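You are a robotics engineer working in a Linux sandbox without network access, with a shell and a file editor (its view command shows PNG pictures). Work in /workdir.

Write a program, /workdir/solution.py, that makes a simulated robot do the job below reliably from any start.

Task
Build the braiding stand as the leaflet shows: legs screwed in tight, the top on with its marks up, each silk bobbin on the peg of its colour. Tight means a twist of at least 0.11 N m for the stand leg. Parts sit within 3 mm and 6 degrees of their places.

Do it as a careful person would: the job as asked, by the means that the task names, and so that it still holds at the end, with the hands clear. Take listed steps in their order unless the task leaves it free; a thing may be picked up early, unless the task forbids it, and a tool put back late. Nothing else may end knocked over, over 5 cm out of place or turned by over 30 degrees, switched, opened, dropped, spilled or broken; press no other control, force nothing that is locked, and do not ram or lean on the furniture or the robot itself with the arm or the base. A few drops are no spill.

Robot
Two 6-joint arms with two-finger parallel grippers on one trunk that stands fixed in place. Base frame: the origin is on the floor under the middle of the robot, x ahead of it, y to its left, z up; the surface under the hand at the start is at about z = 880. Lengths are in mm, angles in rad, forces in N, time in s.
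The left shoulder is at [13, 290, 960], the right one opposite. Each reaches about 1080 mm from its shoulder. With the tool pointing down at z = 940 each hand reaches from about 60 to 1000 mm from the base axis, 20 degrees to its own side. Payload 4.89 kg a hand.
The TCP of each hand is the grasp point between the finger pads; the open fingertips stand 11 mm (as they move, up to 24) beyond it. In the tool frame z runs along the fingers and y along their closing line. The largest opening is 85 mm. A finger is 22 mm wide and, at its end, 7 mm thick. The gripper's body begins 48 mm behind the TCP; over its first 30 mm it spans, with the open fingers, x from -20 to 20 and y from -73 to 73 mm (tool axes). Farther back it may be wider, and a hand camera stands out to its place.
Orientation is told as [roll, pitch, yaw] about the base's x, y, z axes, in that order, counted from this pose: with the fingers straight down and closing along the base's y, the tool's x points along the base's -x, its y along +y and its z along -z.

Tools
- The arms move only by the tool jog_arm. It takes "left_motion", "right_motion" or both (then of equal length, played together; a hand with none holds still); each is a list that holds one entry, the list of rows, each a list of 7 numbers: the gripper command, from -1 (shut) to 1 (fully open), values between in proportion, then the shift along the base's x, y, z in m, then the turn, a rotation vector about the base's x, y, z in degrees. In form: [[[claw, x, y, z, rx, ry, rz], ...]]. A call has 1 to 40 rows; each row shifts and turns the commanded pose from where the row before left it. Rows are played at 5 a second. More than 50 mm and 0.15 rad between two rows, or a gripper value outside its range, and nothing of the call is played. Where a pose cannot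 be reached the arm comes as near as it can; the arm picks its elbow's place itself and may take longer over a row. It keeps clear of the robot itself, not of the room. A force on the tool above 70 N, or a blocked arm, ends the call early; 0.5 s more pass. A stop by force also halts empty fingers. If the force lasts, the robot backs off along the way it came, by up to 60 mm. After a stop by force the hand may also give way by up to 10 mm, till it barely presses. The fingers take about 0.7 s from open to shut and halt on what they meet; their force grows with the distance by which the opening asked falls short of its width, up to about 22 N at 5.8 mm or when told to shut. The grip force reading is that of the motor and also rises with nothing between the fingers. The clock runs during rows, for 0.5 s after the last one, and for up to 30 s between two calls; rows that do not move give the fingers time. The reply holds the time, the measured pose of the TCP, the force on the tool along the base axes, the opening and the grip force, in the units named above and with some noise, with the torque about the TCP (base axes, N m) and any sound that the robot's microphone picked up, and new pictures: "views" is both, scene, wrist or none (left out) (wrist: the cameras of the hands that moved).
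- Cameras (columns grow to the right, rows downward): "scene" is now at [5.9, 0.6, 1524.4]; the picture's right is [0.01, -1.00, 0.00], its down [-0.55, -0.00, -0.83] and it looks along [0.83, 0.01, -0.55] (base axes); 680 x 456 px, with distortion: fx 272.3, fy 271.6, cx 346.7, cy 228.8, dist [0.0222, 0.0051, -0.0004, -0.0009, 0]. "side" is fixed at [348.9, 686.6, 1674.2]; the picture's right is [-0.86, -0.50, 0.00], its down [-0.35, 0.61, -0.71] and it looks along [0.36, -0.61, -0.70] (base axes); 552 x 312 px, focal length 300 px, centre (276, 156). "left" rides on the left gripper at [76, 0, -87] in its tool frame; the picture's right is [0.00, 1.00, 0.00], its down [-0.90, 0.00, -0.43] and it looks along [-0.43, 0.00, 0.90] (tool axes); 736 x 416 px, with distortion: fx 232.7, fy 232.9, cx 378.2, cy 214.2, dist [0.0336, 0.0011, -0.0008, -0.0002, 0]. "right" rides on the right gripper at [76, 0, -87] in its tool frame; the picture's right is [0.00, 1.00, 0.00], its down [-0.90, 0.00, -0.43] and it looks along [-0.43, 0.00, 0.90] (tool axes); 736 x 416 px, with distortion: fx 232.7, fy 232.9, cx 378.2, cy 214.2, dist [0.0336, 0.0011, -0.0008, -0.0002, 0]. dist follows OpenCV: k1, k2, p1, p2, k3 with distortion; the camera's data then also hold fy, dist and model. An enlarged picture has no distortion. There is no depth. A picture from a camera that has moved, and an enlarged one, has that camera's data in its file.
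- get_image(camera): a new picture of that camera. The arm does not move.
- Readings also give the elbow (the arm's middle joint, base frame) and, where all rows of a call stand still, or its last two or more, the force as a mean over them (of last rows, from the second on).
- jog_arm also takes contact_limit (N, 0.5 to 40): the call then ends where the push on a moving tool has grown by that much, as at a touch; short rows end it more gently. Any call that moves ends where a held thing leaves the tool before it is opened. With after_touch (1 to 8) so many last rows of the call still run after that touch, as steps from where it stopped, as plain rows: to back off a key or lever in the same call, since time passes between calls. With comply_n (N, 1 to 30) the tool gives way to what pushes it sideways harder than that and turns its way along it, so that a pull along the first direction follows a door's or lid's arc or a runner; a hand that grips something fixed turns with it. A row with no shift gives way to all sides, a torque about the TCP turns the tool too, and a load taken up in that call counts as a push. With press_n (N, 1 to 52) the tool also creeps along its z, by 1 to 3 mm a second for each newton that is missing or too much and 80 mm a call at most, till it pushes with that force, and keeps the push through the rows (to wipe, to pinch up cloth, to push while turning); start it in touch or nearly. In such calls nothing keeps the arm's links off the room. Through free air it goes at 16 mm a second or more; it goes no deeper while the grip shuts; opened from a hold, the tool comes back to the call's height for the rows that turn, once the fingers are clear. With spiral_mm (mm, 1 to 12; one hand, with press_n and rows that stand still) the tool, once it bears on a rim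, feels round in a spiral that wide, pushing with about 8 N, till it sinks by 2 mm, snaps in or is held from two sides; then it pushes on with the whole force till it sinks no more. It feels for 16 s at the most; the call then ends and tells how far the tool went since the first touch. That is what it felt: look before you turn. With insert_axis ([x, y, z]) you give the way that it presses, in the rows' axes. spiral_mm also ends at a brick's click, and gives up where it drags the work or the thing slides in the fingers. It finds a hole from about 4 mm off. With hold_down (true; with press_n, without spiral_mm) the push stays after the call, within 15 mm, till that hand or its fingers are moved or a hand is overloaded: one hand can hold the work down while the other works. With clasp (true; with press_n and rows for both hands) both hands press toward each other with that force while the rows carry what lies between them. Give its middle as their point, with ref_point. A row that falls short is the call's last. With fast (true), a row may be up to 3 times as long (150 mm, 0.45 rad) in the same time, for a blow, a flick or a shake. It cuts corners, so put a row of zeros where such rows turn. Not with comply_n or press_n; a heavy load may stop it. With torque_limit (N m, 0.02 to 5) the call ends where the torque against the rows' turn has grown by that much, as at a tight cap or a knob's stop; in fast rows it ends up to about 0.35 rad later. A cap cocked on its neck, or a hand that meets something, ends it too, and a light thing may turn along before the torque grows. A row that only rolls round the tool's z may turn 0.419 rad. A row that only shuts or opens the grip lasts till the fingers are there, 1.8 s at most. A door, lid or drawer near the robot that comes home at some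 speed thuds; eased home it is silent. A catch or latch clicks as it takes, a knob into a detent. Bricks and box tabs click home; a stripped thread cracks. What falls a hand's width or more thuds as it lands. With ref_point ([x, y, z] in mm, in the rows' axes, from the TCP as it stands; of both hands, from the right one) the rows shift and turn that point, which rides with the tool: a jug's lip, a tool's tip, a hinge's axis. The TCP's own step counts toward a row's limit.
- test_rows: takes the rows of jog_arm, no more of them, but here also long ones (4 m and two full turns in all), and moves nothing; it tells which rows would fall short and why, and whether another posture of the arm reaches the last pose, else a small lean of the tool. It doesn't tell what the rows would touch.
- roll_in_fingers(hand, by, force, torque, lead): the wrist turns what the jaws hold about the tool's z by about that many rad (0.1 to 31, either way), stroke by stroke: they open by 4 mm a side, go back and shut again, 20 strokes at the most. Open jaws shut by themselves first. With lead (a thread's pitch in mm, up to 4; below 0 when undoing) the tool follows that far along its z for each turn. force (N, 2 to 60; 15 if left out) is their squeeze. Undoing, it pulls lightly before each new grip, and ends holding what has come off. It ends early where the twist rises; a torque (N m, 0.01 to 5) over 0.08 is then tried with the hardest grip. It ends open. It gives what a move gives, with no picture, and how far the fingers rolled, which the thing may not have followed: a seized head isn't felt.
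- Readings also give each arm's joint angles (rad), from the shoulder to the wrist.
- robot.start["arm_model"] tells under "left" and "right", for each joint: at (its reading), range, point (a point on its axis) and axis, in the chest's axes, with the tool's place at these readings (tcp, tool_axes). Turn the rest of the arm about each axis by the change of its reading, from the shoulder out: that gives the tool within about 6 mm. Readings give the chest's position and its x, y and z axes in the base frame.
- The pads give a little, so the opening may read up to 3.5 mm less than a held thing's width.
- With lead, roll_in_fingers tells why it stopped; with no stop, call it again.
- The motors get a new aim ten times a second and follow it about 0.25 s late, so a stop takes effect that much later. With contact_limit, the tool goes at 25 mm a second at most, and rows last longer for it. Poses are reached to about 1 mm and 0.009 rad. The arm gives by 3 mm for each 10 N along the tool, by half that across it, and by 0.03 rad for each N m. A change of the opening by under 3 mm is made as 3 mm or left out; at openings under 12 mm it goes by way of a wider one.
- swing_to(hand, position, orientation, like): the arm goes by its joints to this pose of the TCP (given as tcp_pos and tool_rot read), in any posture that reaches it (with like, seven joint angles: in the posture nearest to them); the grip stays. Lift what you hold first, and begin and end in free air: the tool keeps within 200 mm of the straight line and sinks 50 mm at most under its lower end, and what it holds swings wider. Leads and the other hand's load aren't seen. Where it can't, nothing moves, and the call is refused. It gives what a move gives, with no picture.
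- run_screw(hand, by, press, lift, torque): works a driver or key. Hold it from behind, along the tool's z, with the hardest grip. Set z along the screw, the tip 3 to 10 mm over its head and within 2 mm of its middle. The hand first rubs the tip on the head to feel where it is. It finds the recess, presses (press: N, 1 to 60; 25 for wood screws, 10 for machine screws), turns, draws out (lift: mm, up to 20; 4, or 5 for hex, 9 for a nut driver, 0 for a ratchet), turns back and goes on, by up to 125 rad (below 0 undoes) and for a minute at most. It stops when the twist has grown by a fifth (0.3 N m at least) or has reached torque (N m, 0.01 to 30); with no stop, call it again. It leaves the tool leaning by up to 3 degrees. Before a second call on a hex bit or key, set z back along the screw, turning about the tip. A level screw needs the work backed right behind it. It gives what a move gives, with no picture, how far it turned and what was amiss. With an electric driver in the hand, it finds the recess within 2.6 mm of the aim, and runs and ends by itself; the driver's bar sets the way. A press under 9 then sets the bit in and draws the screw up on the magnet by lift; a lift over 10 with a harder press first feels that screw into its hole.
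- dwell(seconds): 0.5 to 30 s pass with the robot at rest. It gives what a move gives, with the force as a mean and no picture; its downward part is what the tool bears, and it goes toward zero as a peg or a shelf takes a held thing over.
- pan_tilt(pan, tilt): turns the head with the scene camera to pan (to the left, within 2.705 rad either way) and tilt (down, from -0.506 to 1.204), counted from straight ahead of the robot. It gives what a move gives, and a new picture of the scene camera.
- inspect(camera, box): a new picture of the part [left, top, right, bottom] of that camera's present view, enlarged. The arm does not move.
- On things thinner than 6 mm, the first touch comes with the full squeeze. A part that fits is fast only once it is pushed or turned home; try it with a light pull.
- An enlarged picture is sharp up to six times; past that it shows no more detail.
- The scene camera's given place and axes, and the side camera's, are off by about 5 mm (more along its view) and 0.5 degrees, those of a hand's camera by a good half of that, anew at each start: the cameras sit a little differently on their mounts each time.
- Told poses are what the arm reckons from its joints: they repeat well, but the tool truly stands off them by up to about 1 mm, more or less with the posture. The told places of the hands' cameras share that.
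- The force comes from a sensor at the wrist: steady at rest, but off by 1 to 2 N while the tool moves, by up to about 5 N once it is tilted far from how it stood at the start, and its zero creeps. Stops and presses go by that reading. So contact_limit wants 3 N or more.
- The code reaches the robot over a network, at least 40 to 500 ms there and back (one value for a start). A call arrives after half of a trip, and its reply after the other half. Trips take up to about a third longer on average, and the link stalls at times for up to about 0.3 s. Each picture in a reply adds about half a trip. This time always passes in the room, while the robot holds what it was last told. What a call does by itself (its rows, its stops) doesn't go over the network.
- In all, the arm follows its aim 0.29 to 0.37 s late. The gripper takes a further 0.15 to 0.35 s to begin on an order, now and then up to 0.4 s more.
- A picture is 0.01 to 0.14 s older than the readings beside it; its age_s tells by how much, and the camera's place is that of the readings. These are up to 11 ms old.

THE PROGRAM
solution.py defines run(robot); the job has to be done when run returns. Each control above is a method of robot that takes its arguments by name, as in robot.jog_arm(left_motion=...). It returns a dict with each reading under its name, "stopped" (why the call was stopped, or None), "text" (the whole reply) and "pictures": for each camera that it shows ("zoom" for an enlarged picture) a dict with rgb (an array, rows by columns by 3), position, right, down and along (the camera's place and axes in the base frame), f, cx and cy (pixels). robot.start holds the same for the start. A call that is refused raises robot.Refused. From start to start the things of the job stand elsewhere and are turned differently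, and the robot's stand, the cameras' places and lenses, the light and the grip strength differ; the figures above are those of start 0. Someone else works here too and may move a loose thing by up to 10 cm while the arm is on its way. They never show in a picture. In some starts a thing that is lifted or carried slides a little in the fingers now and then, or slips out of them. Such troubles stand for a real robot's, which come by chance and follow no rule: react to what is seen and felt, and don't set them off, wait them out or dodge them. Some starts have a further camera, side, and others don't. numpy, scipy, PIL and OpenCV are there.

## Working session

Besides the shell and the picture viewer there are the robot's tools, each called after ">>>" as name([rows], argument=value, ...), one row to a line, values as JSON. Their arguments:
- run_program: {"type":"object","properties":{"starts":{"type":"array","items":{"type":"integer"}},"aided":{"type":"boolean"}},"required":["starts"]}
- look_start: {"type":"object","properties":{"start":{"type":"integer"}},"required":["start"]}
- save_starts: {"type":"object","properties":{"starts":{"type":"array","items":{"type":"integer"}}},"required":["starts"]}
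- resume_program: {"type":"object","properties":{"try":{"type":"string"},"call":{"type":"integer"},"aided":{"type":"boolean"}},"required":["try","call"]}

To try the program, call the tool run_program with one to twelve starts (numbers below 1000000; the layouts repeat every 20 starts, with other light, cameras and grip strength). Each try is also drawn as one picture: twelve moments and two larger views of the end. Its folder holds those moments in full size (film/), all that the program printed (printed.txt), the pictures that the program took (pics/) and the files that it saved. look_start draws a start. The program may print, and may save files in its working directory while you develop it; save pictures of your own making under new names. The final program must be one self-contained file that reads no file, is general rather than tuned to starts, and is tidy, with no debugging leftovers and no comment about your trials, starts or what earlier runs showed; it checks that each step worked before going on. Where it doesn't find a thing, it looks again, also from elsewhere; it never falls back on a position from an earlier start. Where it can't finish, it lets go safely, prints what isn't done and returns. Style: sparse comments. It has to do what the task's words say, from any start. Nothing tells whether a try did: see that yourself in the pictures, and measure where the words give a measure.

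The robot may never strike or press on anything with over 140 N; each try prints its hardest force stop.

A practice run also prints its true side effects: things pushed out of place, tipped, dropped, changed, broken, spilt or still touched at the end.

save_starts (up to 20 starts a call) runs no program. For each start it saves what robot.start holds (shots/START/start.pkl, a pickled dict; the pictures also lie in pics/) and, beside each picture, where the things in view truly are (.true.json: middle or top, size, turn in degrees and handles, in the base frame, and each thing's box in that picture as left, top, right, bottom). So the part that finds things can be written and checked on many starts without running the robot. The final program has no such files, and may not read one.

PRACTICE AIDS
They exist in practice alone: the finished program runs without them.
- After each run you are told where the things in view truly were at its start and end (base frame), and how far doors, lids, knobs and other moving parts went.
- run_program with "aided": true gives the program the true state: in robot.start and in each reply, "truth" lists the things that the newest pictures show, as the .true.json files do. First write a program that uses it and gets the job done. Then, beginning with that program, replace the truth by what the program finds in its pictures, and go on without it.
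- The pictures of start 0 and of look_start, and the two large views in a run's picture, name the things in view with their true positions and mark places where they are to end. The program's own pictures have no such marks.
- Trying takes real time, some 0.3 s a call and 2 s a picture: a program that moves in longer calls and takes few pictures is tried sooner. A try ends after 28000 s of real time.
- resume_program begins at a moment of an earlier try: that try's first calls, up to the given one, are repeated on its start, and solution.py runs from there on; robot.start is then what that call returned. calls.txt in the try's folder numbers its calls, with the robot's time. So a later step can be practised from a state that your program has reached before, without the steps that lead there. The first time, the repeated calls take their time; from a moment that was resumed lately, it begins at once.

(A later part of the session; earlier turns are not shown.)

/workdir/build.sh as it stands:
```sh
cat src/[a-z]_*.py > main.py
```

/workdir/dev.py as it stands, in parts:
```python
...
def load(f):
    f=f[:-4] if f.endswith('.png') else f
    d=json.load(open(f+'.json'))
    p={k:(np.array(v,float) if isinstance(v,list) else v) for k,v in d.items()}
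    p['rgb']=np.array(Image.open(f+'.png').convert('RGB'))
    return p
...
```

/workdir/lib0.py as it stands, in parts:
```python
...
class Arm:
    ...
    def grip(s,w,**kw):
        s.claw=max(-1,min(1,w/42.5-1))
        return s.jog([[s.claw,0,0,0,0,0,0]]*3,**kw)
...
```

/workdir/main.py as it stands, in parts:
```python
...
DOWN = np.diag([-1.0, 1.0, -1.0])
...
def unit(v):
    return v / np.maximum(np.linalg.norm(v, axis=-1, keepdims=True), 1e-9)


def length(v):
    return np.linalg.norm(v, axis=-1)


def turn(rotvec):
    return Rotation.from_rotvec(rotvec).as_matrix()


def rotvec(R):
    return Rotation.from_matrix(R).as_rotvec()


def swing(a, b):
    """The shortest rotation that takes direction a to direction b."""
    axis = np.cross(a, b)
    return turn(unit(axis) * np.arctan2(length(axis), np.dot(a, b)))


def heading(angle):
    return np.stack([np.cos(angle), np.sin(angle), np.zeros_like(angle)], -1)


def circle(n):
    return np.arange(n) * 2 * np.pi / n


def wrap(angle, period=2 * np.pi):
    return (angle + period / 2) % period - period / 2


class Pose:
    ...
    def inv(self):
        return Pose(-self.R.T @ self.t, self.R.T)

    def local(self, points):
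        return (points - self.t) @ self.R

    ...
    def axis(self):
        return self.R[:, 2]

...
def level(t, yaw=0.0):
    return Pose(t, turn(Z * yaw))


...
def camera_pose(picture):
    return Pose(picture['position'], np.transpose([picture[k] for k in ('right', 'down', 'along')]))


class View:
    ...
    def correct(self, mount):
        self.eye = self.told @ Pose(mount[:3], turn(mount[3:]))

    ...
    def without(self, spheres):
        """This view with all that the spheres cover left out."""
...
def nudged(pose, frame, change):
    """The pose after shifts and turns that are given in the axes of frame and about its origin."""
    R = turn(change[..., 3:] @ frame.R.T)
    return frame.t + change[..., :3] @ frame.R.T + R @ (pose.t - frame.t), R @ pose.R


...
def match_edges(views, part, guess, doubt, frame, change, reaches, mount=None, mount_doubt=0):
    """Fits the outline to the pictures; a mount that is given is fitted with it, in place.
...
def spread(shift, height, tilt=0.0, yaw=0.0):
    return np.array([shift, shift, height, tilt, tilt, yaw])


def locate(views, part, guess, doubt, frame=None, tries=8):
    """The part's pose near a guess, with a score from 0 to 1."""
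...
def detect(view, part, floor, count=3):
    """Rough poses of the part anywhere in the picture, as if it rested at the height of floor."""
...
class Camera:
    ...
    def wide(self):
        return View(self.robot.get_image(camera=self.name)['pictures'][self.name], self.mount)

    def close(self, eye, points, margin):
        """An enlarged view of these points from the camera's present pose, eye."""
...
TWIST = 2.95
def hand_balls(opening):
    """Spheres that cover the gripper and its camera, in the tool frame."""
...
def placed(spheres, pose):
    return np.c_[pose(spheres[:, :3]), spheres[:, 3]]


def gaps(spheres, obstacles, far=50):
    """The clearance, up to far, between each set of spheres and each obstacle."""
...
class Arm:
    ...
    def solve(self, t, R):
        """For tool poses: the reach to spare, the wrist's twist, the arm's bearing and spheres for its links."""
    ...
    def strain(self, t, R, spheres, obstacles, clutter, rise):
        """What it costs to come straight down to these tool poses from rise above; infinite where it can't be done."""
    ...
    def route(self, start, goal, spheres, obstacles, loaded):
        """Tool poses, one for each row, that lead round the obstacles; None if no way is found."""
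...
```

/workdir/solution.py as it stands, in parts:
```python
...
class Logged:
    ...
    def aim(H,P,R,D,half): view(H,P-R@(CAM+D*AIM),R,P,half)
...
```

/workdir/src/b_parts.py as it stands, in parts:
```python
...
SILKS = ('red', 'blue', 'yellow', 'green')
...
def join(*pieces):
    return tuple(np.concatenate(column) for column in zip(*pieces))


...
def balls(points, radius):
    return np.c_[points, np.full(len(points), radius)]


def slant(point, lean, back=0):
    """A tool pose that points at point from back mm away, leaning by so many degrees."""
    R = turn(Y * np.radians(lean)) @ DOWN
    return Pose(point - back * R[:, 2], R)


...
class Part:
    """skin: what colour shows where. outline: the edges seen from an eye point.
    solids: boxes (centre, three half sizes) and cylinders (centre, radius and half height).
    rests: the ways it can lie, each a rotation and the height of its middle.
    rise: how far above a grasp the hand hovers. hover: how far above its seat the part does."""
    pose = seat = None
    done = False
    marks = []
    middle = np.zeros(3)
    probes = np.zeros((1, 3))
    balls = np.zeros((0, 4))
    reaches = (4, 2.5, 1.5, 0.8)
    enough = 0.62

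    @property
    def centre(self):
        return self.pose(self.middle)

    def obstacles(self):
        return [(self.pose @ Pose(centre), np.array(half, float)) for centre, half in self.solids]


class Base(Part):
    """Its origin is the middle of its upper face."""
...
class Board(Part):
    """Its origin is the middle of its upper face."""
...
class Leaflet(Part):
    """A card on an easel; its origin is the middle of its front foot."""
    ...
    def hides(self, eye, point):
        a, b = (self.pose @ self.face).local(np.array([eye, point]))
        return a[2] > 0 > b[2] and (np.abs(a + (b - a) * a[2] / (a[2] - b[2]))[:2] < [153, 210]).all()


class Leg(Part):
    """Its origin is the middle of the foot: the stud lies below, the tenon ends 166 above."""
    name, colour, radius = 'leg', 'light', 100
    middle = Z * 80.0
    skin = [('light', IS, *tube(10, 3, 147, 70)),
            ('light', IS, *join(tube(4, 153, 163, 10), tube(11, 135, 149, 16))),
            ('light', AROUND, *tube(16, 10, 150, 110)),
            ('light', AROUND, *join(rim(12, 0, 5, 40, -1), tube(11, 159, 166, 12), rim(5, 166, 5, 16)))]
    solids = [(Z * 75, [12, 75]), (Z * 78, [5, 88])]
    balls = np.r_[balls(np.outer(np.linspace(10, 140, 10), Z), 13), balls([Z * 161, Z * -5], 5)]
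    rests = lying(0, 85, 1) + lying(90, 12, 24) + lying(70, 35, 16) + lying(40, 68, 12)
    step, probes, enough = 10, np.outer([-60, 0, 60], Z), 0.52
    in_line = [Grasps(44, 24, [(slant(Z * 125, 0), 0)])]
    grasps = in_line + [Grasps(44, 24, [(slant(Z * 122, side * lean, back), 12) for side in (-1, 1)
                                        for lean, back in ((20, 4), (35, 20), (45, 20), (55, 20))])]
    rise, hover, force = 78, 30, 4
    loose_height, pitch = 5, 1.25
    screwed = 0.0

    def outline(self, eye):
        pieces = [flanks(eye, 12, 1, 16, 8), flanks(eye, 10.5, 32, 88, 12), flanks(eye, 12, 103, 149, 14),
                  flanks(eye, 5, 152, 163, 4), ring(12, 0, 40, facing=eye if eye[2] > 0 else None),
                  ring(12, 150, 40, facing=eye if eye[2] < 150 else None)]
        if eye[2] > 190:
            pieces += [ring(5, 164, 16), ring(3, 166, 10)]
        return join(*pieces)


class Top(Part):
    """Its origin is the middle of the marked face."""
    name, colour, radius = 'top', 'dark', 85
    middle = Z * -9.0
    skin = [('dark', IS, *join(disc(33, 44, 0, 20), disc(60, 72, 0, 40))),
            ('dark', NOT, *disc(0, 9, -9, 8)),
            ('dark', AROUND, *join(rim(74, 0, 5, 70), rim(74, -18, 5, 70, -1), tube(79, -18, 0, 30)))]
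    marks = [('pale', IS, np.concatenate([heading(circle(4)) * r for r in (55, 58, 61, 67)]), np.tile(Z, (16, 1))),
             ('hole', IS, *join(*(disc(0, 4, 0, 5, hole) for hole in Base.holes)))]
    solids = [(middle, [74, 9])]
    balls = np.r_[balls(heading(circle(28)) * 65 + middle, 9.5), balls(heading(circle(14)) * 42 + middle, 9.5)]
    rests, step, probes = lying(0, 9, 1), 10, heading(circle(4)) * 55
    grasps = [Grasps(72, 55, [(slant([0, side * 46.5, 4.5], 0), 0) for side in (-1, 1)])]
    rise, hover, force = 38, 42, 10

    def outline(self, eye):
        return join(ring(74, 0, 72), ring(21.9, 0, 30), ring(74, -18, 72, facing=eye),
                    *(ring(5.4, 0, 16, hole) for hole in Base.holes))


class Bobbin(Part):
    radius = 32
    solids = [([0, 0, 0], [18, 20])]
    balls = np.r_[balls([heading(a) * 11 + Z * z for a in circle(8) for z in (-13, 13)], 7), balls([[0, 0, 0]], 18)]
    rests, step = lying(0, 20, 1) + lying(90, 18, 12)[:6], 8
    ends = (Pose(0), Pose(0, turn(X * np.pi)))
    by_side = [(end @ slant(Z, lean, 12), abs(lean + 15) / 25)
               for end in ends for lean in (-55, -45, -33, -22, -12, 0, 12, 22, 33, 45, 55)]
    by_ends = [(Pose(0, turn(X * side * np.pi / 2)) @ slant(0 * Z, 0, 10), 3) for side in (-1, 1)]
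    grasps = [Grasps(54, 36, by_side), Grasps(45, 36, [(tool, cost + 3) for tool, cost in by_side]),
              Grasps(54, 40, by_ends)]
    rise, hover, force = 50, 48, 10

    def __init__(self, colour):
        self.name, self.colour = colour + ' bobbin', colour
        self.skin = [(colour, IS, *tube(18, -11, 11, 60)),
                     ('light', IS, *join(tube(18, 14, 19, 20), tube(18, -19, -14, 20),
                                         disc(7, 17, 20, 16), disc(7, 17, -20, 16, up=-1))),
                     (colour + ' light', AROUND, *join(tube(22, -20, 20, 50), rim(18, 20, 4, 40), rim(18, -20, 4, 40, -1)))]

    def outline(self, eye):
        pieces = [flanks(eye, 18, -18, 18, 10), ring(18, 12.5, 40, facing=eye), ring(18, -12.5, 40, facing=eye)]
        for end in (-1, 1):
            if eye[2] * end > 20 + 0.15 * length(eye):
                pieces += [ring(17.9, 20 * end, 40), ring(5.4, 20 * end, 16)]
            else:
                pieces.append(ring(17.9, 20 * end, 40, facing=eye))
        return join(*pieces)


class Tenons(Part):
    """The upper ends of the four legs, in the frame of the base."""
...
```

```bash
cd /workdir && cat > src/e_hand.py <<'E'


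# ---------------------------------------------------------------- hands

class Trouble(Exception):
    """Something went wrong that a new attempt may mend."""


class Hand:
    """pose is where the tool is and aim where it was told to be; grip is the pose of its load in the tool frame."""

    def __init__(self, robot, name):
        start = robot.start
        self.robot, self.name = robot, name
        self.arm = Arm(np.add(start['chest position'], start['arm_model'][name]['point'][0]))
        self.camera = Camera(robot, name)
        self.load = self.grip = None
        self.read(start)
        self.aim, self.opening = self.pose, self.width
        self.eye = self.pose.inv() @ camera_pose(start['pictures'][name])
        self.rest = Pose([330, 520 * self.arm.side, 1200], DOWN)

    def read(self, reply):
        self.width = reply[self.name + '_grip_width']
        self.force, self.torque = (np.array(reply[self.name + key]) for key in ('_force', '_torque'))
        R = Rotation.from_euler('xyz', reply[self.name + '_tool_rot']).as_matrix() @ DOWN
        self.stand(Pose(reply[self.name + '_tcp_pos'], R))

    def stand(self, pose):
        self.pose = pose
        if self.load:
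            self.load.pose = pose @ self.grip

    def hold(self, part):
        self.load, self.grip = part, self.pose.inv() @ part.pose

    def play(self, poses, **limits):
        """Goes through the poses, one to a row, and tells why it stopped early, if it did."""
        claw = np.clip(self.opening / 42.5 - 1, -1, 1)
        rows = [[float(v) for v in (claw, *(b.t - a.t) / 1000, *np.degrees(rotvec(b.R @ a.R.T)))]
                for a, b in zip([self.aim, *poses], poses)]
        self.aim, stopped = poses[-1], None
        while rows and not stopped:
            reply = self.robot.jog_arm(**{self.name + '_motion': [rows[:40]]}, **limits)
            rows, stopped = rows[40:], reply['stopped']
            self.read(reply)
        if stopped or length(self.pose.t - self.aim.t) > 5:
            self.aim = self.pose
        if self.load and self.width < 12:
            part, self.load = self.load, None
            part.lose()
            raise Trouble(f'the {part.name} slipped out of the fingers')
        return stopped

    def line(self, start, goal, stride):
        change = rotvec(goal.R @ start.R.T)
        rows = int(max(length(goal.t - start.t) / stride, length(change) / 0.1)) + 1
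        return [Pose(start.t + (goal.t - start.t) * k / rows, turn(change * k / rows) @ start.R)
                for k in range(1, rows + 1)]

    def slide(self, goal, stride=15):
        return self.play(self.line(self.aim, goal, stride))

    def lower(self, goal, force, beyond=0):
        """Comes straight down to goal, or a little beyond, unless something is in the way.
        Gives the height that is left."""
        above = goal + Z * (self.aim.t[2] - goal.t[2])
        last = goal + Z * min(8, above.t[2] - goal.t[2])
        self.play(self.line(self.aim, above, 4) + self.line(above, last, 5) + self.line(last, goal + -Z * beyond, 3),
                  contact_limit=force)
        return self.pose.t[2] - goal.t[2]

    def fingers(self, opening):
        self.opening = opening
        return self.play([self.aim] * 2)

    def look(self, points=None, margin=0):
        """A view from the hand's camera with the gripper left out; enlarged, if points are given."""
        view = self.camera.wide() if points is None else self.camera.close(self.pose @ self.eye, points, margin)
        self.stand(view.told @ self.eye.inv())
        return view.without(placed(hand_balls(self.width), self.pose))
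E
cat > src/f_bench.py <<'E'


# ---------------------------------------------------------------- the work place

class Bench:
    """Knows where things are, finds them again and moves the hands among them."""

    def __init__(self, robot):
        self.robot = robot
        self.hands = [Hand(robot, 'left'), Hand(robot, 'right')]
        self.scene = Camera(robot, 'scene')
        self.scene_eye = camera_pose(robot.start['pictures']['scene'])
        self.base, self.board, self.leaflet, self.top = Base(), Board(), Leaflet(), Top()
        self.legs = [Leg() for _ in Base.holes]
        self.bobbins = [Bobbin(colour) for colour in SILKS]
        self.loose = [*self.legs, self.top, *self.bobbins]

    @property
    def mat(self):
        return self.board.pose.t[2] if self.board.pose else 892.0

    def floor(self, point):
        """The height of what lies under a point."""
        for part, half in ((self.base, [70, 130]), (self.board, [148, 441])):
            if part.pose and (np.abs(part.pose.local(point)[:2]) < half).all():
                return part.pose.t[2]
        return self.mat - Board.thickness

    def holder(self, part):
        return next((hand for hand in self.hands if hand.load is part), None)

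    def obstacles(self, but=None):
        table = Pose([1000, 0, self.mat - Board.thickness - 50]), np.array([700, 1200, 50.0])
        return [table] + [solid for part in (self.board, self.leaflet, self.base, *self.loose)
                          if part.pose and part is not but and not self.holder(part) for solid in part.obstacles()]

    def clutter(self):
        """Beside and behind the board lie things that aren't known."""
        zones = [([0, 760, 0], [500, 300, 90.0]), ([0, -760, 0], [500, 300, 150.0]), ([470, 0, 0], [300, 500, 70.0])]
        return [(self.board.pose @ Pose(centre), np.array(half)) for centre, half in zones] if self.board.pose else []

    # moving

    def move(self, hand, goal, opening=None):
        for other in self.hands:
            if other is not hand and goal is not hand.rest:
                self.park(other)
        if opening is not None:
            hand.opening = opening
        spheres = hand_balls(max(hand.width, hand.opening))
        if hand.load:
            spheres = np.r_[spheres, placed(hand.load.balls, hand.grip)]
        if length(goal.t - hand.aim.t) < 0.5 and length(rotvec(goal.R @ hand.aim.R.T)) < 0.005:
            poses = [goal]
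        else:
            poses = hand.arm.route(hand.aim, goal, spheres, self.obstacles() + self.clutter(), bool(hand.load))
        if not poses:
            raise Trouble(f'no free way for the {hand.name} hand')
        stopped = hand.play(poses)
        if stopped or length(hand.pose.t - goal.t) > 5:
            raise Trouble(f'the {hand.name} hand fell short: {stopped}')

    def park(self, hand):
        if length(hand.aim.t - hand.rest.t) > 5:
            self.move(hand, hand.rest)

    def point_camera(self, hand, target, R, distance):
        """Brings the hand's camera to look at target, if the hand fits there."""
        pose = Pose(target - R @ (hand.eye.t + distance * np.array([-0.17, 0, 0.985])), R)
        spheres = hand_balls(max(hand.width, hand.opening) + 0) + [0, 0, 0, 15]
        if np.isinf(hand.arm.strain(pose.t[None], R[None], spheres, self.obstacles(), [], 0)[0]):
            return False
        self.move(hand, pose)
        return True

    # seeing

    def unblocked(self, view, part, near=True):
        """The view without the other parts that may stand in front of this one."""
        spheres = np.concatenate([placed(other.balls, other.pose) for other in self.loose
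                                  if other.pose and other is not part] + [np.zeros((0, 4))])
        if near and len(part.balls):
            lowest = part.pose(part.balls[:, :3])[:, 2].min() - 5
            within = length(spheres[:, :3] - view.eye.t) < length(part.centre - view.eye.t) + part.radius / 2
            spheres = spheres[within & (spheres[:, 2] > lowest)]
        return view.without(spheres)

    def refit(self, part, views, doubt, frame=None, tries=8):
        """Corrects the part's pose from these views; False if it isn't seen near there."""
        pose, score = locate([self.unblocked(view, part) for view in views], part, part.pose, doubt, frame, tries)
        if score >= part.enough:
            self.put(part, pose)
        return score >= part.enough

    def put(self, part, pose):
        part.pose = pose
        hand = self.holder(part)
        if hand:
            hand.hold(part)
        if part is self.base:
            for other in self.loose:
                if other.seat:
                    other.pose = pose @ other.seat

    def seek(self, part, views):
        """Searches these views for a lost part."""
        fits = []
        for view in views:
            view = self.unblocked(view, part, near=False)
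            for pose in detect(view, part, self.mat):
                centre = pose(part.middle)
                if self.leaflet.pose and self.leaflet.hides(view.eye.t, centre):
                    continue
                if part is self.base:
                    fits.append(locate([view], part, pose, spread(10, 2, 0, 0.15), tries=3))
                    continue
                ray = centre - view.eye.t
                pose += ray / ray[2] * (self.floor(centre) - self.mat)
                if pose.tilt < 0.1:
                    fits.append(locate([view], part, pose, spread(6, 2), tries=3))
                pose, score = locate([view], part, pose, spread(7, 7, 0.2, 0.2), tries=3)
                fits.append((pose, score - 0.06))
        pose, score = max(fits, key=lambda fit: fit[1], default=(None, 0))
        if score >= part.evident:
            self.put(part, pose)
        return score >= part.evident

    def tile(self, point):
        return self.scene.close(self.scene_eye, point, 170)

    def turn_head(self, point):
        offset = point - self.scene_eye.t
        reply = self.robot.pan_tilt(pan=float(np.arctan2(offset[1], offset[0])),
                                    tilt=float(np.arctan2(-offset[2], length(offset[:2]))))
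        self.scene_eye = camera_pose(reply['pictures']['scene'])

    def outlooks(self, near):
        """Views of the table from one place after another, those close to near first."""
        for hand in self.hands:
            self.park(hand)
        spots = sorted((np.array([x, y, self.mat + 20]) for x in (450, 740) for y in (-450, -180, 90, 360, 630)),
                       key=lambda spot: length(spot - near))
        yield self.tile(near)
        for spot in spots:
            yield self.tile(spot)
        for spot in [near] + spots:
            hand = self.hands[int(spot[1] < 60)]
            for yaw, lean in ((0, -25), (1.6 * hand.arm.side, -10), (0, 10), (0, -45)):
                if self.point_camera(hand, spot * [1, 1, 0] + Z * self.mat, (level(0, yaw) @ slant(0, lean)).R, 380):
                    yield hand.look()
                    break

    def find(self, part):
        if not any(self.seek(part, [view]) for view in self.outlooks(part.last_seen)):
            raise Trouble(f'the {part.name} is nowhere to be seen')

    def sight(self, hand, part):
        """Measures a part that is expected before this hand's camera; one that isn't there is searched for."""
        view = hand.look(part.pose(part.balls[:, :3]), 25)
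        if part.pose.tilt < 0.08 and self.refit(part, [view], spread(5, 2.5, part.wobble)):
            return
        if not self.refit(part, [view], spread(7, 7, 0.15, 0.15), tries=12):
            part.lose()
            if not self.seek(part, [hand.look()]):
                self.find(part)

    def sight_base(self, hand, views):
        if not any(self.refit(self.base, views, doubt) for doubt in (spread(3, 0.7, 0, 0.02), spread(12, 1, 0, 0.12))):
            self.base.lose()
            if not self.seek(self.base, [hand.look()]):
                self.find(self.base)

    def sight_load(self, hand):
        """Measures how the load sits in the fingers now."""
        part = hand.load
        views = [hand.look(part.pose(part.balls[:, :3]), 18)]
        if self.refit(part, views, np.array([1.5, 1, 2, 0.01, 0.02, part.twisting]), hand.pose):
            return views
        views.append(hand.look())
        if not self.refit(part, views, np.array([6, 2, 18, 0.04, 0.2, 5 * part.twisting]), hand.pose, 24):
            raise Trouble(f'the {part.name} is not seen in the fingers')
        return views

    # the first look

    def calibrate(self, hand):
        """Finds how the hand's camera sits, from the base as seen from three sides."""
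        side, views = hand.arm.side, []
        for choices in ([(0, -15, 260), (0, -30, 280)], [(-1.75, 25, 230), (-1.75, 0, 260), (-1.75, -20, 280)],
                        [(0.5, 0, 230), (0.5, -20, 260)]):
            if any(self.point_camera(hand, self.base.pose.t, (level(0, side * yaw) @ slant(0, lean)).R, distance)
                   for yaw, lean, distance in choices):
                views.append(self.unblocked(hand.look(self.base.pose.t, 125), self.base))
        fits = [locate([view], self.base, self.base.pose, spread(8, 5, 0, 0.03), tries=3) for view in views]
        if len(fits) < 2 or min(score for _, score in fits) < 0.5:
            raise Trouble(f'the {hand.name} camera does not see the base')
        guess = Pose(np.mean([pose.t for pose, _ in fits], 0), fits[0][0].R)
        doubt, frame = spread(8, 5, 0, 0.03), Pose(guess.t)
        change, support = match_edges(views, self.base, guess, doubt, frame, np.zeros(6), (8, 6, 4, 2, 1, 0.6),
                                      hand.camera.mount, spread(4, 4, 0.01, 0.01))
        if support < 0.6:
            hand.camera.mount[:] = 0
            raise Trouble(f'the views of the {hand.name} camera do not agree')
        self.put(self.base, Pose(*nudged(guess, frame, change)))

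    def map_out(self, tiles, whole):
        """Places the board and the leaflet, and the parts that show at once."""
        base, board, leaflet = self.base, self.board, self.leaflet
        guess = board.pose or level(base.pose.t + [50, 30, 0])
        guess += Z * (base.pose.t[2] - Base.thickness - guess.t[2])
        board.pose = locate(tiles + whole, board, guess, spread(8 if board.pose else 60, 0.2, 0, 0.06), tries=4)[0]
        leaflet.pose = locate(tiles + whole, leaflet, board.pose @ Pose([164, -150, -Board.thickness]),
                              np.array([3, 70, 0.5, 0, 0, 0.01]), tries=4)[0]
        for leg, slot in zip(self.legs, Board.slots):
            leg.pose = board.pose @ Pose(slot)
        for part in (self.top, *self.bobbins):
            if not (part.pose and self.refit(part, tiles, spread(6, 3, 0.15 * (part.pose.tilt > 0.1), 0.1), tries=4)):
                part.lose()
                self.seek(part, tiles)

    def survey(self):
        for hand in self.hands:
            self.park(hand)
        self.turn_head(np.array([650, 80, 900.0]))
        whole = [self.scene.wide()]
        self.base.lose()
        if not self.seek(self.base, whole):
            self.find(self.base)
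        tiles = [self.tile(self.base.pose.t + [100, y, 30]) for y in (300, 0, -300)]
        self.refit(self.base, tiles, spread(5, 2, 0, 0.05), tries=3)
        self.map_out(tiles, whole)
        rough = self.base.pose
        for hand in self.hands:
            self.calibrate(hand)
        offset = self.base.pose.t - rough.t
        if length(offset) > 25:
            raise Trouble('the base has moved')
        self.scene.mount[:3] += offset @ self.scene_eye.R
        for view in tiles + whole:
            view.correct(self.scene.mount)
        match_edges(tiles + whole, self.base, self.base.pose, spread(0.3, 0.3), self.base.pose, np.zeros(6),
                    (4, 2.5, 1.5, 1), self.scene.mount, spread(4, 6, 0.01, 0.01))
        for part in (self.board, self.top, *self.bobbins):
            if part.pose:
                part.pose += offset
        self.map_out(tiles, whole)
E
cat > src/g_job.py <<'E'


# ---------------------------------------------------------------- the job

def seats_at(point, n=24):
    return [level(point, yaw) for yaw in circle(n)]


def squared(pose):
    """A round part's pose turned about its axis so that its y is level."""
    across = np.cross(Z, pose.axis)
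    if length(across) < 0.3:
        return pose
    return Pose(pose.t, np.transpose([np.cross(unit(across), pose.axis), unit(across), pose.axis]))


def apart(a, b):
    """Roughly how far a hand's parts lie apart in two poses."""
    return length(a.t - b.t) + 60 * length(rotvec(a.R @ b.R.T))


class Job(Bench):

    # choosing

    def place_costs(self, hand, part, t, R, spheres, goals):
        """For tool poses in the part's frame and for each goal: the cost of setting down, and the wrist's twist."""
        t = np.concatenate([goal(t) for goal in goals])
        R = np.concatenate([goal.R @ R for goal in goals])
        _, first, back = np.unique(np.round(np.c_[t * 3, R.reshape(-1, 9) * 200] + 0.123), axis=0,
                                   return_index=True, return_inverse=True)
        cost = hand.arm.strain(t[first], R[first], spheres, self.obstacles(part), self.clutter(), part.hover)
        twist = hand.arm.solve(t[first], R[first])[1]
        if isinstance(part, Leg):
            cost += 3 * np.clip(-0.3 - twist, 0, None)
        return (values[back.ravel()].reshape(len(goals), -1) for values in (cost, twist))

    def best_grasp(self, part, goals, kinds=None, source=None):
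        """The hand, grasps and tool pose that best take the part to one of the goals; None if there are none."""
        source = source or part.pose
        source = source if part is self.top else squared(source)
        best, least = None, np.inf
        for hand in self.hands:
            for grasps in kinds or part.grasps:
                spheres = np.r_[hand_balls(grasps.opening), hand_balls(grasps.width)]
                t, R = source(grasps.t), source.R @ grasps.R
                twist = hand.arm.solve(t, R)[1]
                cost = hand.arm.strain(t, R, spheres, self.obstacles(part), self.clutter(), part.rise) + grasps.costs
                cost += 0.3 * np.abs(twist - hand.arm.twist(hand.aim)) + length(t - hand.aim.t) / 300
                cost += 8 * np.abs(R[:, 2, 1])
                fit = np.flatnonzero(cost < least)
                if len(fit):
                    more, twists = self.place_costs(hand, part, grasps.t[fit], grasps.R[fit], spheres, goals)
                    total = cost[fit] + (more + 0.3 * np.abs(twists - twist[fit])).min(0)
                    if total.min() < least:
                        k, least = fit[total.argmin()], total.min()
                        best = hand, grasps, Pose(t[k], R[k])
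        return best

    def best_seat(self, hand, host, seats):
        tool = hand.grip.inv()
        spheres = np.r_[hand_balls(hand.width), hand_balls(hand.width + 12)]
        cost, twist = self.place_costs(hand, hand.load, tool.t[None], tool.R[None], spheres,
                                       [host.pose @ seat for seat in seats])
        total = (cost + np.abs(twist - hand.arm.twist(hand.aim)))[:, 0]
        return seats[total.argmin()] if np.isfinite(total.min()) else None

    def possible(self, part, host, seats):
        hand = self.holder(part)
        return self.best_seat(hand, host, seats) if hand else self.best_grasp(part, [host.pose @ s for s in seats])

    def lay_bys(self, part):
        """Free places where the part can be set down to be taken anew, the nearest first."""
        if isinstance(part, Leg):
            places = [(self.base, Pose(hole + Z * Leg.loose_height)) for hole in Base.holes]
            places += [(self.board, Pose(slot)) for slot in Board.slots]
        else:
            upright = part is self.top or abs(part.pose.axis[2]) > 0.7
            R, height = part.rests[0 if upright else 1]
            places = [(self.board, Pose([x, y, height] - R @ part.middle, R))
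                      for x in range(-90, 100, 45) for y in range(-260, 360, 45)]
        others = [solid for other in (self.base, *self.loose) if other.pose and other is not part
                  and not (isinstance(part, Leg) and other is self.base) for solid in other.obstacles()]
        for host, seat in sorted(places, key=lambda place: length(place[0].pose(place[1].t) - part.pose.t)):
            pose = host.pose @ seat
            if length(pose.t - part.pose.t) > 20 and gaps(placed(part.balls, pose)[None], others).min() > 25:
                seats = [Pose(seat.t, turn(Z * yaw) @ seat.R) for yaw in circle(24)]
                yield host, seats + [s @ end for s in seats for end in part.ends[1:]]

    # handling

    def pick(self, part, goals, kinds=None):
        for _ in range(6):
            choice = self.best_grasp(part, goals, kinds)
            if not choice:
                raise Trouble(f'no hand can take the {part.name} where it is')
            hand, grasps, tool = choice
            self.move(hand, tool + Z * part.rise, grasps.opening)
            before = part.pose
            self.sight(hand, part)
            change = swing(before.axis, part.pose.axis)
            tool = Pose(part.centre + change @ (tool.t - before(part.middle)), change @ tool.R)
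            turned = abs(wrap(part.pose.yaw - before.yaw, np.pi / 2)) if part is self.top else 0
            if apart(tool + Z * part.rise, hand.aim) < 9 and turned < 0.1:
                break
        else:
            raise Trouble(f'the {part.name} does not stay where it is seen')
        if hand.lower(tool, 6) > 4:
            raise Trouble(f'something is in the way of the fingers at the {part.name}')
        before = part.centre
        view = hand.look(part.pose(part.balls[:, :3]), 15)
        if not self.refit(part, [view], spread(2, 2, 0.02, 0.02), tries=3) or length(part.centre - before) > 5:
            raise Trouble(f'the {part.name} has moved')
        hand.fingers(0)
        if abs(hand.width + 1 - grasps.width) > 4:
            hand.fingers(grasps.opening)
            raise Trouble(f'the fingers missed the {part.name}')
        part.seat, part.opening = None, grasps.opening
        hand.hold(part)
        return hand

    def sight_legs(self, hand, tool):
        """Looks at the legs' ends from beside the place where the top is to go, for it hides them there."""
        aside = np.sign(hand.grip.t[1]) * (abs(hand.grip.t[1]) + 90)
        pose = tool @ Pose([-55, aside, 0])
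        if hand.arm.solve(pose.t[None], pose.R[None])[0][0] < 10:
            return False
        self.move(hand, pose)
        tenons = Tenons()
        view = hand.look(self.base.pose(Base.holes + tenons.middle), 22).without(placed(Top.balls, self.top.pose))
        pose, score = locate([view], tenons, self.base.pose, spread(3, 1, 0, 0.02))
        if score >= tenons.enough:
            self.put(self.base, pose)
        return score >= tenons.enough

    def set_down(self, hand, host, seats):
        """Brings the load into one of the seats of the base or the board, and keeps hold of it."""
        part, misses = hand.load, 0
        for _ in range(8):
            seat = self.best_seat(hand, host, seats)
            if not seat:
                raise Trouble(f'the {part.name} is held so that it cannot be set down')
            above = host.pose @ seat @ hand.grip.inv() + Z * part.hover
            known = part is self.top and host is self.base and self.sight_legs(hand, above)
            self.move(hand, host.pose @ seat @ hand.grip.inv() + Z * part.hover)
            self.sight_load(hand)
            if host is self.base and not known:
                self.sight_base(hand, [hand.look(host.pose(seat.t * [1, 1, 0]), 100)])
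            elif host is self.board and isinstance(part, Leg):
                self.refit(host, [hand.look(host.pose(seat.t), 100)], spread(3, 0.5, 0, 0.005))
            tool = host.pose @ seat @ hand.grip.inv()
            if apart(tool + Z * part.hover, hand.aim) > 8:
                continue
            tool += np.r_[heading(2.4 * misses)[:2] * min(1.2, 0.6 * max(misses - 1, 0)), 0]
            if abs(hand.lower(tool, part.force, 3)) < 2.5 or host is self.board:
                return seat
            misses += 1
            hand.slide(tool + Z * part.hover)
        raise Trouble(f'the {part.name} does not go into its place')

    def carry(self, part, host, seats):
        hand = self.holder(part)
        if not hand:
            hand = self.pick(part, [host.pose @ seat for seat in seats])
            hand.slide(hand.aim + Z * part.hover, 10)
            self.sight_load(hand)
        return hand, self.set_down(hand, host, seats)

    def let_go(self, hand, part):
        hand.load = None
        hand.fingers(part.opening)
        hand.slide(hand.aim + Z * part.rise, 20)

    def bring(self, part, seats):
        """Carries the part to one of the base's seats, by way of a new grasp where one won't do."""
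        if not self.possible(part, self.base, seats):
            goals = [self.base.pose @ seat for seat in seats]
            for host, interim in self.lay_bys(part):
                if self.best_grasp(part, goals, None, host.pose @ interim[0]) and self.possible(part, host, interim):
                    self.let_go(self.carry(part, host, interim)[0], part)
                    break
            else:
                raise Trouble(f'no hand can bring the {part.name} to its place')
        return self.carry(part, self.base, seats)

    # the legs

    def stroke(self, hand, leg, hole, angle, step):
        """Turns the gripped leg clockwise under a light push; True if the twist stopped it."""
        centre, angles = self.base.pose(hole), [0.0]
        while angles[-1] < angle - 0.01:
            slow = leg.screwed + angles[-1] + step > Leg.travel - 2
            angles.append(min(angle, angles[-1] + (0.11 if slow else step)))
        start, before = Pose(-centre) @ hand.aim, hand.arm.twist(hand.pose)
        stopped = hand.play([level(centre - Z * (1.5 + a * Leg.lead), -a) @ start for a in angles[:40]],
                            torque_limit=0.17)
        leg.screwed += before - hand.arm.twist(hand.pose)
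        leg.seat = Pose(hole + Z * max(0, Leg.loose_height - leg.screwed * Leg.lead))
        leg.pose = self.base.pose @ leg.seat
        return bool(stopped)

    def screw(self, hand, leg, hole):
        hand.load, idle = None, hand.torque[2]
        self.stroke(hand, leg, hole, min(hand.arm.twist(hand.aim) + TWIST, 3), 0.14)
        while leg.screwed < Leg.travel + 9:
            hand.fingers(33)
            idle = hand.torque[2]
            twist = hand.arm.twist(hand.aim)
            back = min(TWIST - twist, max(Leg.travel + 2.5 - leg.screwed, 2) - TWIST - twist)
            upright = Pose(leg.pose(Leg.in_line[0].t[0]), swing(hand.aim.axis, -Z) @ hand.aim.R)
            rows = int(abs(back) / 0.41) + 1
            hand.play(hand.line(hand.aim, upright, 10)
                      + [Pose(upright.t, turn(Z * back * k / rows) @ upright.R) for k in range(1, rows + 1)])
            hand.fingers(0)
            if abs(hand.width - 23.5) > 4:
                leg.lose()
                raise Trouble('the leg has left the fingers')
            stopped = self.stroke(hand, leg, hole, hand.arm.twist(hand.aim) + TWIST, 0.41)
            if stopped and abs(hand.torque[2] - idle) > 0.14:
                return
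        leg.screwed = 0.0
        hand.hold(leg)
        raise Trouble('the leg does not take the thread')

    def fit_leg(self, hole):
        seats = seats_at(hole + Z * Leg.loose_height)
        spot = self.base.pose(hole)
        leg = min((leg for leg in self.legs if not leg.done),
                  key=lambda leg: (not self.holder(leg), length(leg.pose.t - spot) > 10, leg.pose.tilt < 0.2,
                                   length(leg.pose.t - spot)))
        hand = None
        if self.holder(leg) or length(leg.pose.t - spot) > 10 or leg.pose.tilt > 0.2:
            hand, seat = self.bring(leg, seats)
            leg.screwed = 0.0
            if hand.grip.axis[2] > -0.99:
                self.let_go(hand, leg)
                hand = None
        hand = hand or self.pick(leg, [self.base.pose @ seat for seat in seats], Leg.in_line)
        self.screw(hand, leg, hole)
        self.let_go(hand, leg)
        views = [hand.look(leg.pose(leg.balls[:, :3]), 25), hand.look(spot, 100)]
        leg.seat = None
        self.sight_base(hand, views[1:])
        if not self.refit(leg, views, spread(2, 3, 0.01)) or not self.sits(leg, Pose(hole), 2):
            raise Trouble('the leg is not down on the base')
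        self.fix(leg, Pose(hole))

    # the top and the bobbins

    def sits(self, part, seat, tolerance=2.5):
        pose = self.base.pose @ seat
        return length(part.centre - pose(part.middle)) < tolerance and abs(part.pose.axis @ pose.axis) > 0.997

    def fix(self, part, seat):
        part.seat, part.pose, part.done = seat, self.base.pose @ seat, True

    def fit(self, part, seats):
        if self.holder(part) or not self.sits(part, seats[0], 6):
            hand, seat = self.bring(part, seats)
            self.let_go(hand, part)
            self.sight_base(hand, [hand.look(self.base.pose(seat.t * [1, 1, 0]), 100)])
            self.sight(hand, part)
            if not self.sits(part, seat):
                raise Trouble(f'the {part.name} does not sit in its place')
        self.fix(part, min(seats, key=lambda seat: apart(self.base.pose @ seat, part.pose)))

    # the whole

    def retreat(self):
        """After trouble: an empty hand opens, and a hand that is low goes up."""
        for hand in self.hands:
            if not hand.load and hand.opening < 40:
                hand.fingers(max(44, hand.width + 14))
            if hand.aim.t[2] < 1110 and gaps(placed(hand_balls(hand.width), hand.aim)[None], self.obstacles()).min() < 14:
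                hand.slide(hand.aim + Z * 60)

    def persist(self, step, *arguments, attempts=6):
        for attempt in range(attempts):
            try:
                if attempt:
                    self.retreat()
                for part in (self.base, *self.loose) if self.surveyed else ():
                    if not part.pose and (attempt < 2 or part in arguments or isinstance(part, (Base, Leg))):
                        self.find(part)
                return step(*arguments)
            except (Trouble, self.robot.Refused) as trouble:
                reason = trouble
                self.note(trouble)
        raise Trouble(reason)

    def note(self, trouble):
        print('Trying again:', trouble)

    def build(self):
        self.surveyed = False
        self.persist(self.survey, attempts=3)
        self.surveyed = True
        rack = self.base.pose.local(self.board.pose(Board.rack))
        for hole in sorted(Base.holes, key=lambda hole: -length(hole - rack)):
            self.persist(self.fit_leg, hole)
        self.persist(self.fit, self.top, seats_at(Z * 168.0, 4))
        for bobbin in sorted(self.bobbins, key=lambda bobbin: bobbin.pose.t[0] if bobbin.pose else np.inf):
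            seats = [seat @ end for end in Bobbin.ends for seat in seats_at(Base.pegs[bobbin.colour] + Z * 20)]
            self.persist(self.fit, bobbin, seats)
        for hand in self.hands:
            self.park(hand)


def run(robot):
    job = Job(robot)
    try:
        job.build()
    except Trouble as trouble:
        print('Stopped:', trouble)
    left = [part.name for part in job.loose if not part.done]
    print('Not in place: ' + ', '.join(left) if left else 'The stand is built.')
E
python3 - <<'E'
s=open('/workdir/src/b_parts.py').read()
s=s.replace('''    enough = 0.62

''','''    enough, evident = 0.62, 0.68
    ends = (Pose(0),)
    wobble = twisting = 0.0
    last_seen = np.array([650, 80, 900.0])

''')
s=s.replace('''    def obstacles(self):
        return [(self.pose @ Pose(centre), np.array(half, float))''','''    def lose(self):
        if self.pose:
            self.last_seen = self.centre * [1, 1, 0] + Z * 900
        self.pose = self.seat = None
        self.done = False

    def obstacles(self):
        return [(self.pose @ Pose(centre), np.array(half, float))''')
s=s.replace('''    loose_height, pitch = 5, 1.25
''','''    wobble = 0.02
    loose_height, lead, travel = 5, 1.25 / (2 * np.pi), 8 * np.pi
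''')
s=s.replace('''    rise, hover, force = 38, 42, 10
''','''    rise, hover, force = 38, 42, 10
    wobble, twisting = 0.005, 0.02
''')
s=s.replace('''    rise, hover, force = 50, 48, 10
''','''    rise, hover, force = 50, 48, 10
    wobble = 0.01
''')
open('/workdir/src/b_parts.py','w').write(s)
E
sh build.sh; cat > sim.py <<'E'
# offline planning test: a fake robot that teleports, truth instead of vision
from main import *
import pickle,json,glob,time,sys
np.set_printoptions(precision=2,suppress=True,linewidth=200)
class Fake:
    class Refused(Exception): pass
    def __init__(s,n):
        s.start=pickle.load(open(f'shots/{n}/start.pkl','rb'));s.r=dict(s.start);s.rows=0
    def jog_arm(s,contact_limit=None,torque_limit=None,**kw):
        (k,rows),=kw.items();n=k[:-7];r=s.r
        t=np.array(r[n+'_tcp_pos']);R=Rotation.from_euler('xyz',r[n+'_tool_rot']).as_matrix();r['stopped']=None
        assert 1<=len(rows[0])<=40
        for w in rows[0]:
            w=np.array(w);rv=np.radians(w[4:]);assert length(w[1:4])<=.05 and (length(rv)<=.15 or length(rv)<.419 and abs(unit(rv)@R[:,2])>.9999),w
            t=t+w[1:4]*1000;R=turn(rv)@R;s.rows+=1
        r[n+'_tcp_pos']=t;r[n+'_tool_rot']=Rotation.from_matrix(R).as_euler('xyz');r[n+'_grip_width']=(w[0]+1)*42.5 or s.w
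        r[n+'_torque']=[0,0,0]
        if torque_limit and s.leg.screwed>20: r['stopped']='torque';r[n+'_torque']=[0,0,.2]
        return r
class J(Job):
    def survey(s):
        for h in s.hands: s.park(h)
        T=json.load(open(glob.glob(f'shots/{s.n}/pics/*scene.true.json')[0]));T=T['things'] if isinstance(T,dict) else T
        l=max([t for t in T if t['name']=='stand leg'],key=lambda x:x['centre'][1])['centre'];B=np.array([l[0]-168,l[1]+190,916.]);d=s.shift(B)
        B=B+d;s.base.pose=Pose(B);s.board.pose=Pose(B+[68,0,-24]);s.leaflet.pose=Pose(B+[232,-143,-36])
        for leg,sl in zip(s.legs,Board.slots): leg.pose=s.board.pose@Pose(sl)
        t=[t for t in T if t['name']=='round stand top'][0];s.top.pose=level(t['centre']+Z*9+d,np.radians(t['yaw']))
        bs=[t for t in T if t['name']=='silk bobbin'];s.rng.shuffle(bs)
        for b,t in zip(s.bobbins,bs): b.pose=level(t['centre']+d) if t['tilt']<45 else level(t['centre']+d,np.radians(t['yaw']-90))@Pose(0,turn(Y*np.pi/2))
        s.out=[]
    def sight(s,*a): pass
    sight_base=sight_load=sight
    def refit(s,part,*a,**k):
        if isinstance(part,Leg) and part.screwed>20: part.pose=part.pose+Z*(916-part.pose.t[2])
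        return True
    def sight_legs(s,*a): return True
    def best_grasp(s,part,*a,**k):
        r=Job.best_grasp(s,part,*a,**k)
        if r: s.robot.w=r[1].width;s.robot.leg=part
        return r
    def pick(s,part,*a):
        s.t0=time.time();h=Job.pick(s,part,*a);s.out.append('%s%s%d/%d'%(part.name[0].upper(),h.name[0],np.degrees(np.arccos(-h.pose.axis[2])),part.opening));return h
    def set_down(s,h,host,seats):
        r=Job.set_down(s,h,host,seats);s.out.append(('>%d '%np.degrees(np.arccos(-h.pose.axis[2]))) if host is s.base else '>board ');return r
    def note(s,t): s.out.append('[%s]'%t)
def lower(self,goal,force,beyond=0):
    self.slide(goal);return 0
Hand.lower=lower;Hand.look=lambda *a:None
def go(n,seed=0,shift=lambda B:np.zeros(3),cls=J):
    j=cls(Fake(n));j.n=n;j.rng=np.random.default_rng(seed);j.shift=shift;t0=time.time()
    try: j.build()
    except Trouble as e: j.out.append('FAILED')
    print(n,''.join(j.out),j.robot.rows,'%.0fs'%(time.time()-t0),flush=True);return j
if __name__=='__main__':
    for n in map(int,sys.argv[1:]): go(n,n)
E
python3 sim.py 0 2 16
```

```text
/workdir/sim.py:44: RuntimeWarning: invalid value encountered in arccos
  r=Job.set_down(s,h,host,seats);s.out.append(('>%d '%np.degrees(np.arccos(-h.pose.axis[2]))) if host is s.base else '>board ');return r
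Traceback (most recent call last):
  File "/workdir/sim.py", line 55, in <module>
    for n in map(int,sys.argv[1:]): go(n,n)
                                    ~~^^^^^
  File "/workdir/sim.py", line 51, in go
    try: j.build()
         ~~~~~~~^^
  File "/workdir/main.py", line 1374, in build
    self.persist(self.fit_leg, hole)
    ~~~~~~~~~~~~^^^^^^^^^^^^^^^^^^^^
  File "/workdir/main.py", line 1359, in persist
    return step(*arguments)
  File "/workdir/main.py", line 1307, in fit_leg
    hand, seat = self.bring(leg, seats)
                 ~~~~~~~~~~^^^^^^^^^^^^
  File "/workdir/main.py", line 1258, in bring
    return self.carry(part, self.base, seats)
           ~~~~~~~~~~^^^^^^^^^^^^^^^^^^^^^^^^
  File "/workdir/main.py", line 1241, in carry
    return hand, self.set_down(hand, host, seats)
                 ~~~~~~~~~~~~~^^^^^^^^^^^^^^^^^^^
  File "/workdir/sim.py", line 44, in set_down
    r=Job.set_down(s,h,host,seats);s.out.append(('>%d '%np.degrees(np.arccos(-h.pose.axis[2]))) if host is s.base else '>board ');return r
                                                 ~~~~~~^~~~~~~~~~~~~~~~~~~~~~~~~~~~~~~~~~~~~~~
ValueError: cannot convert float NaN to integer
```

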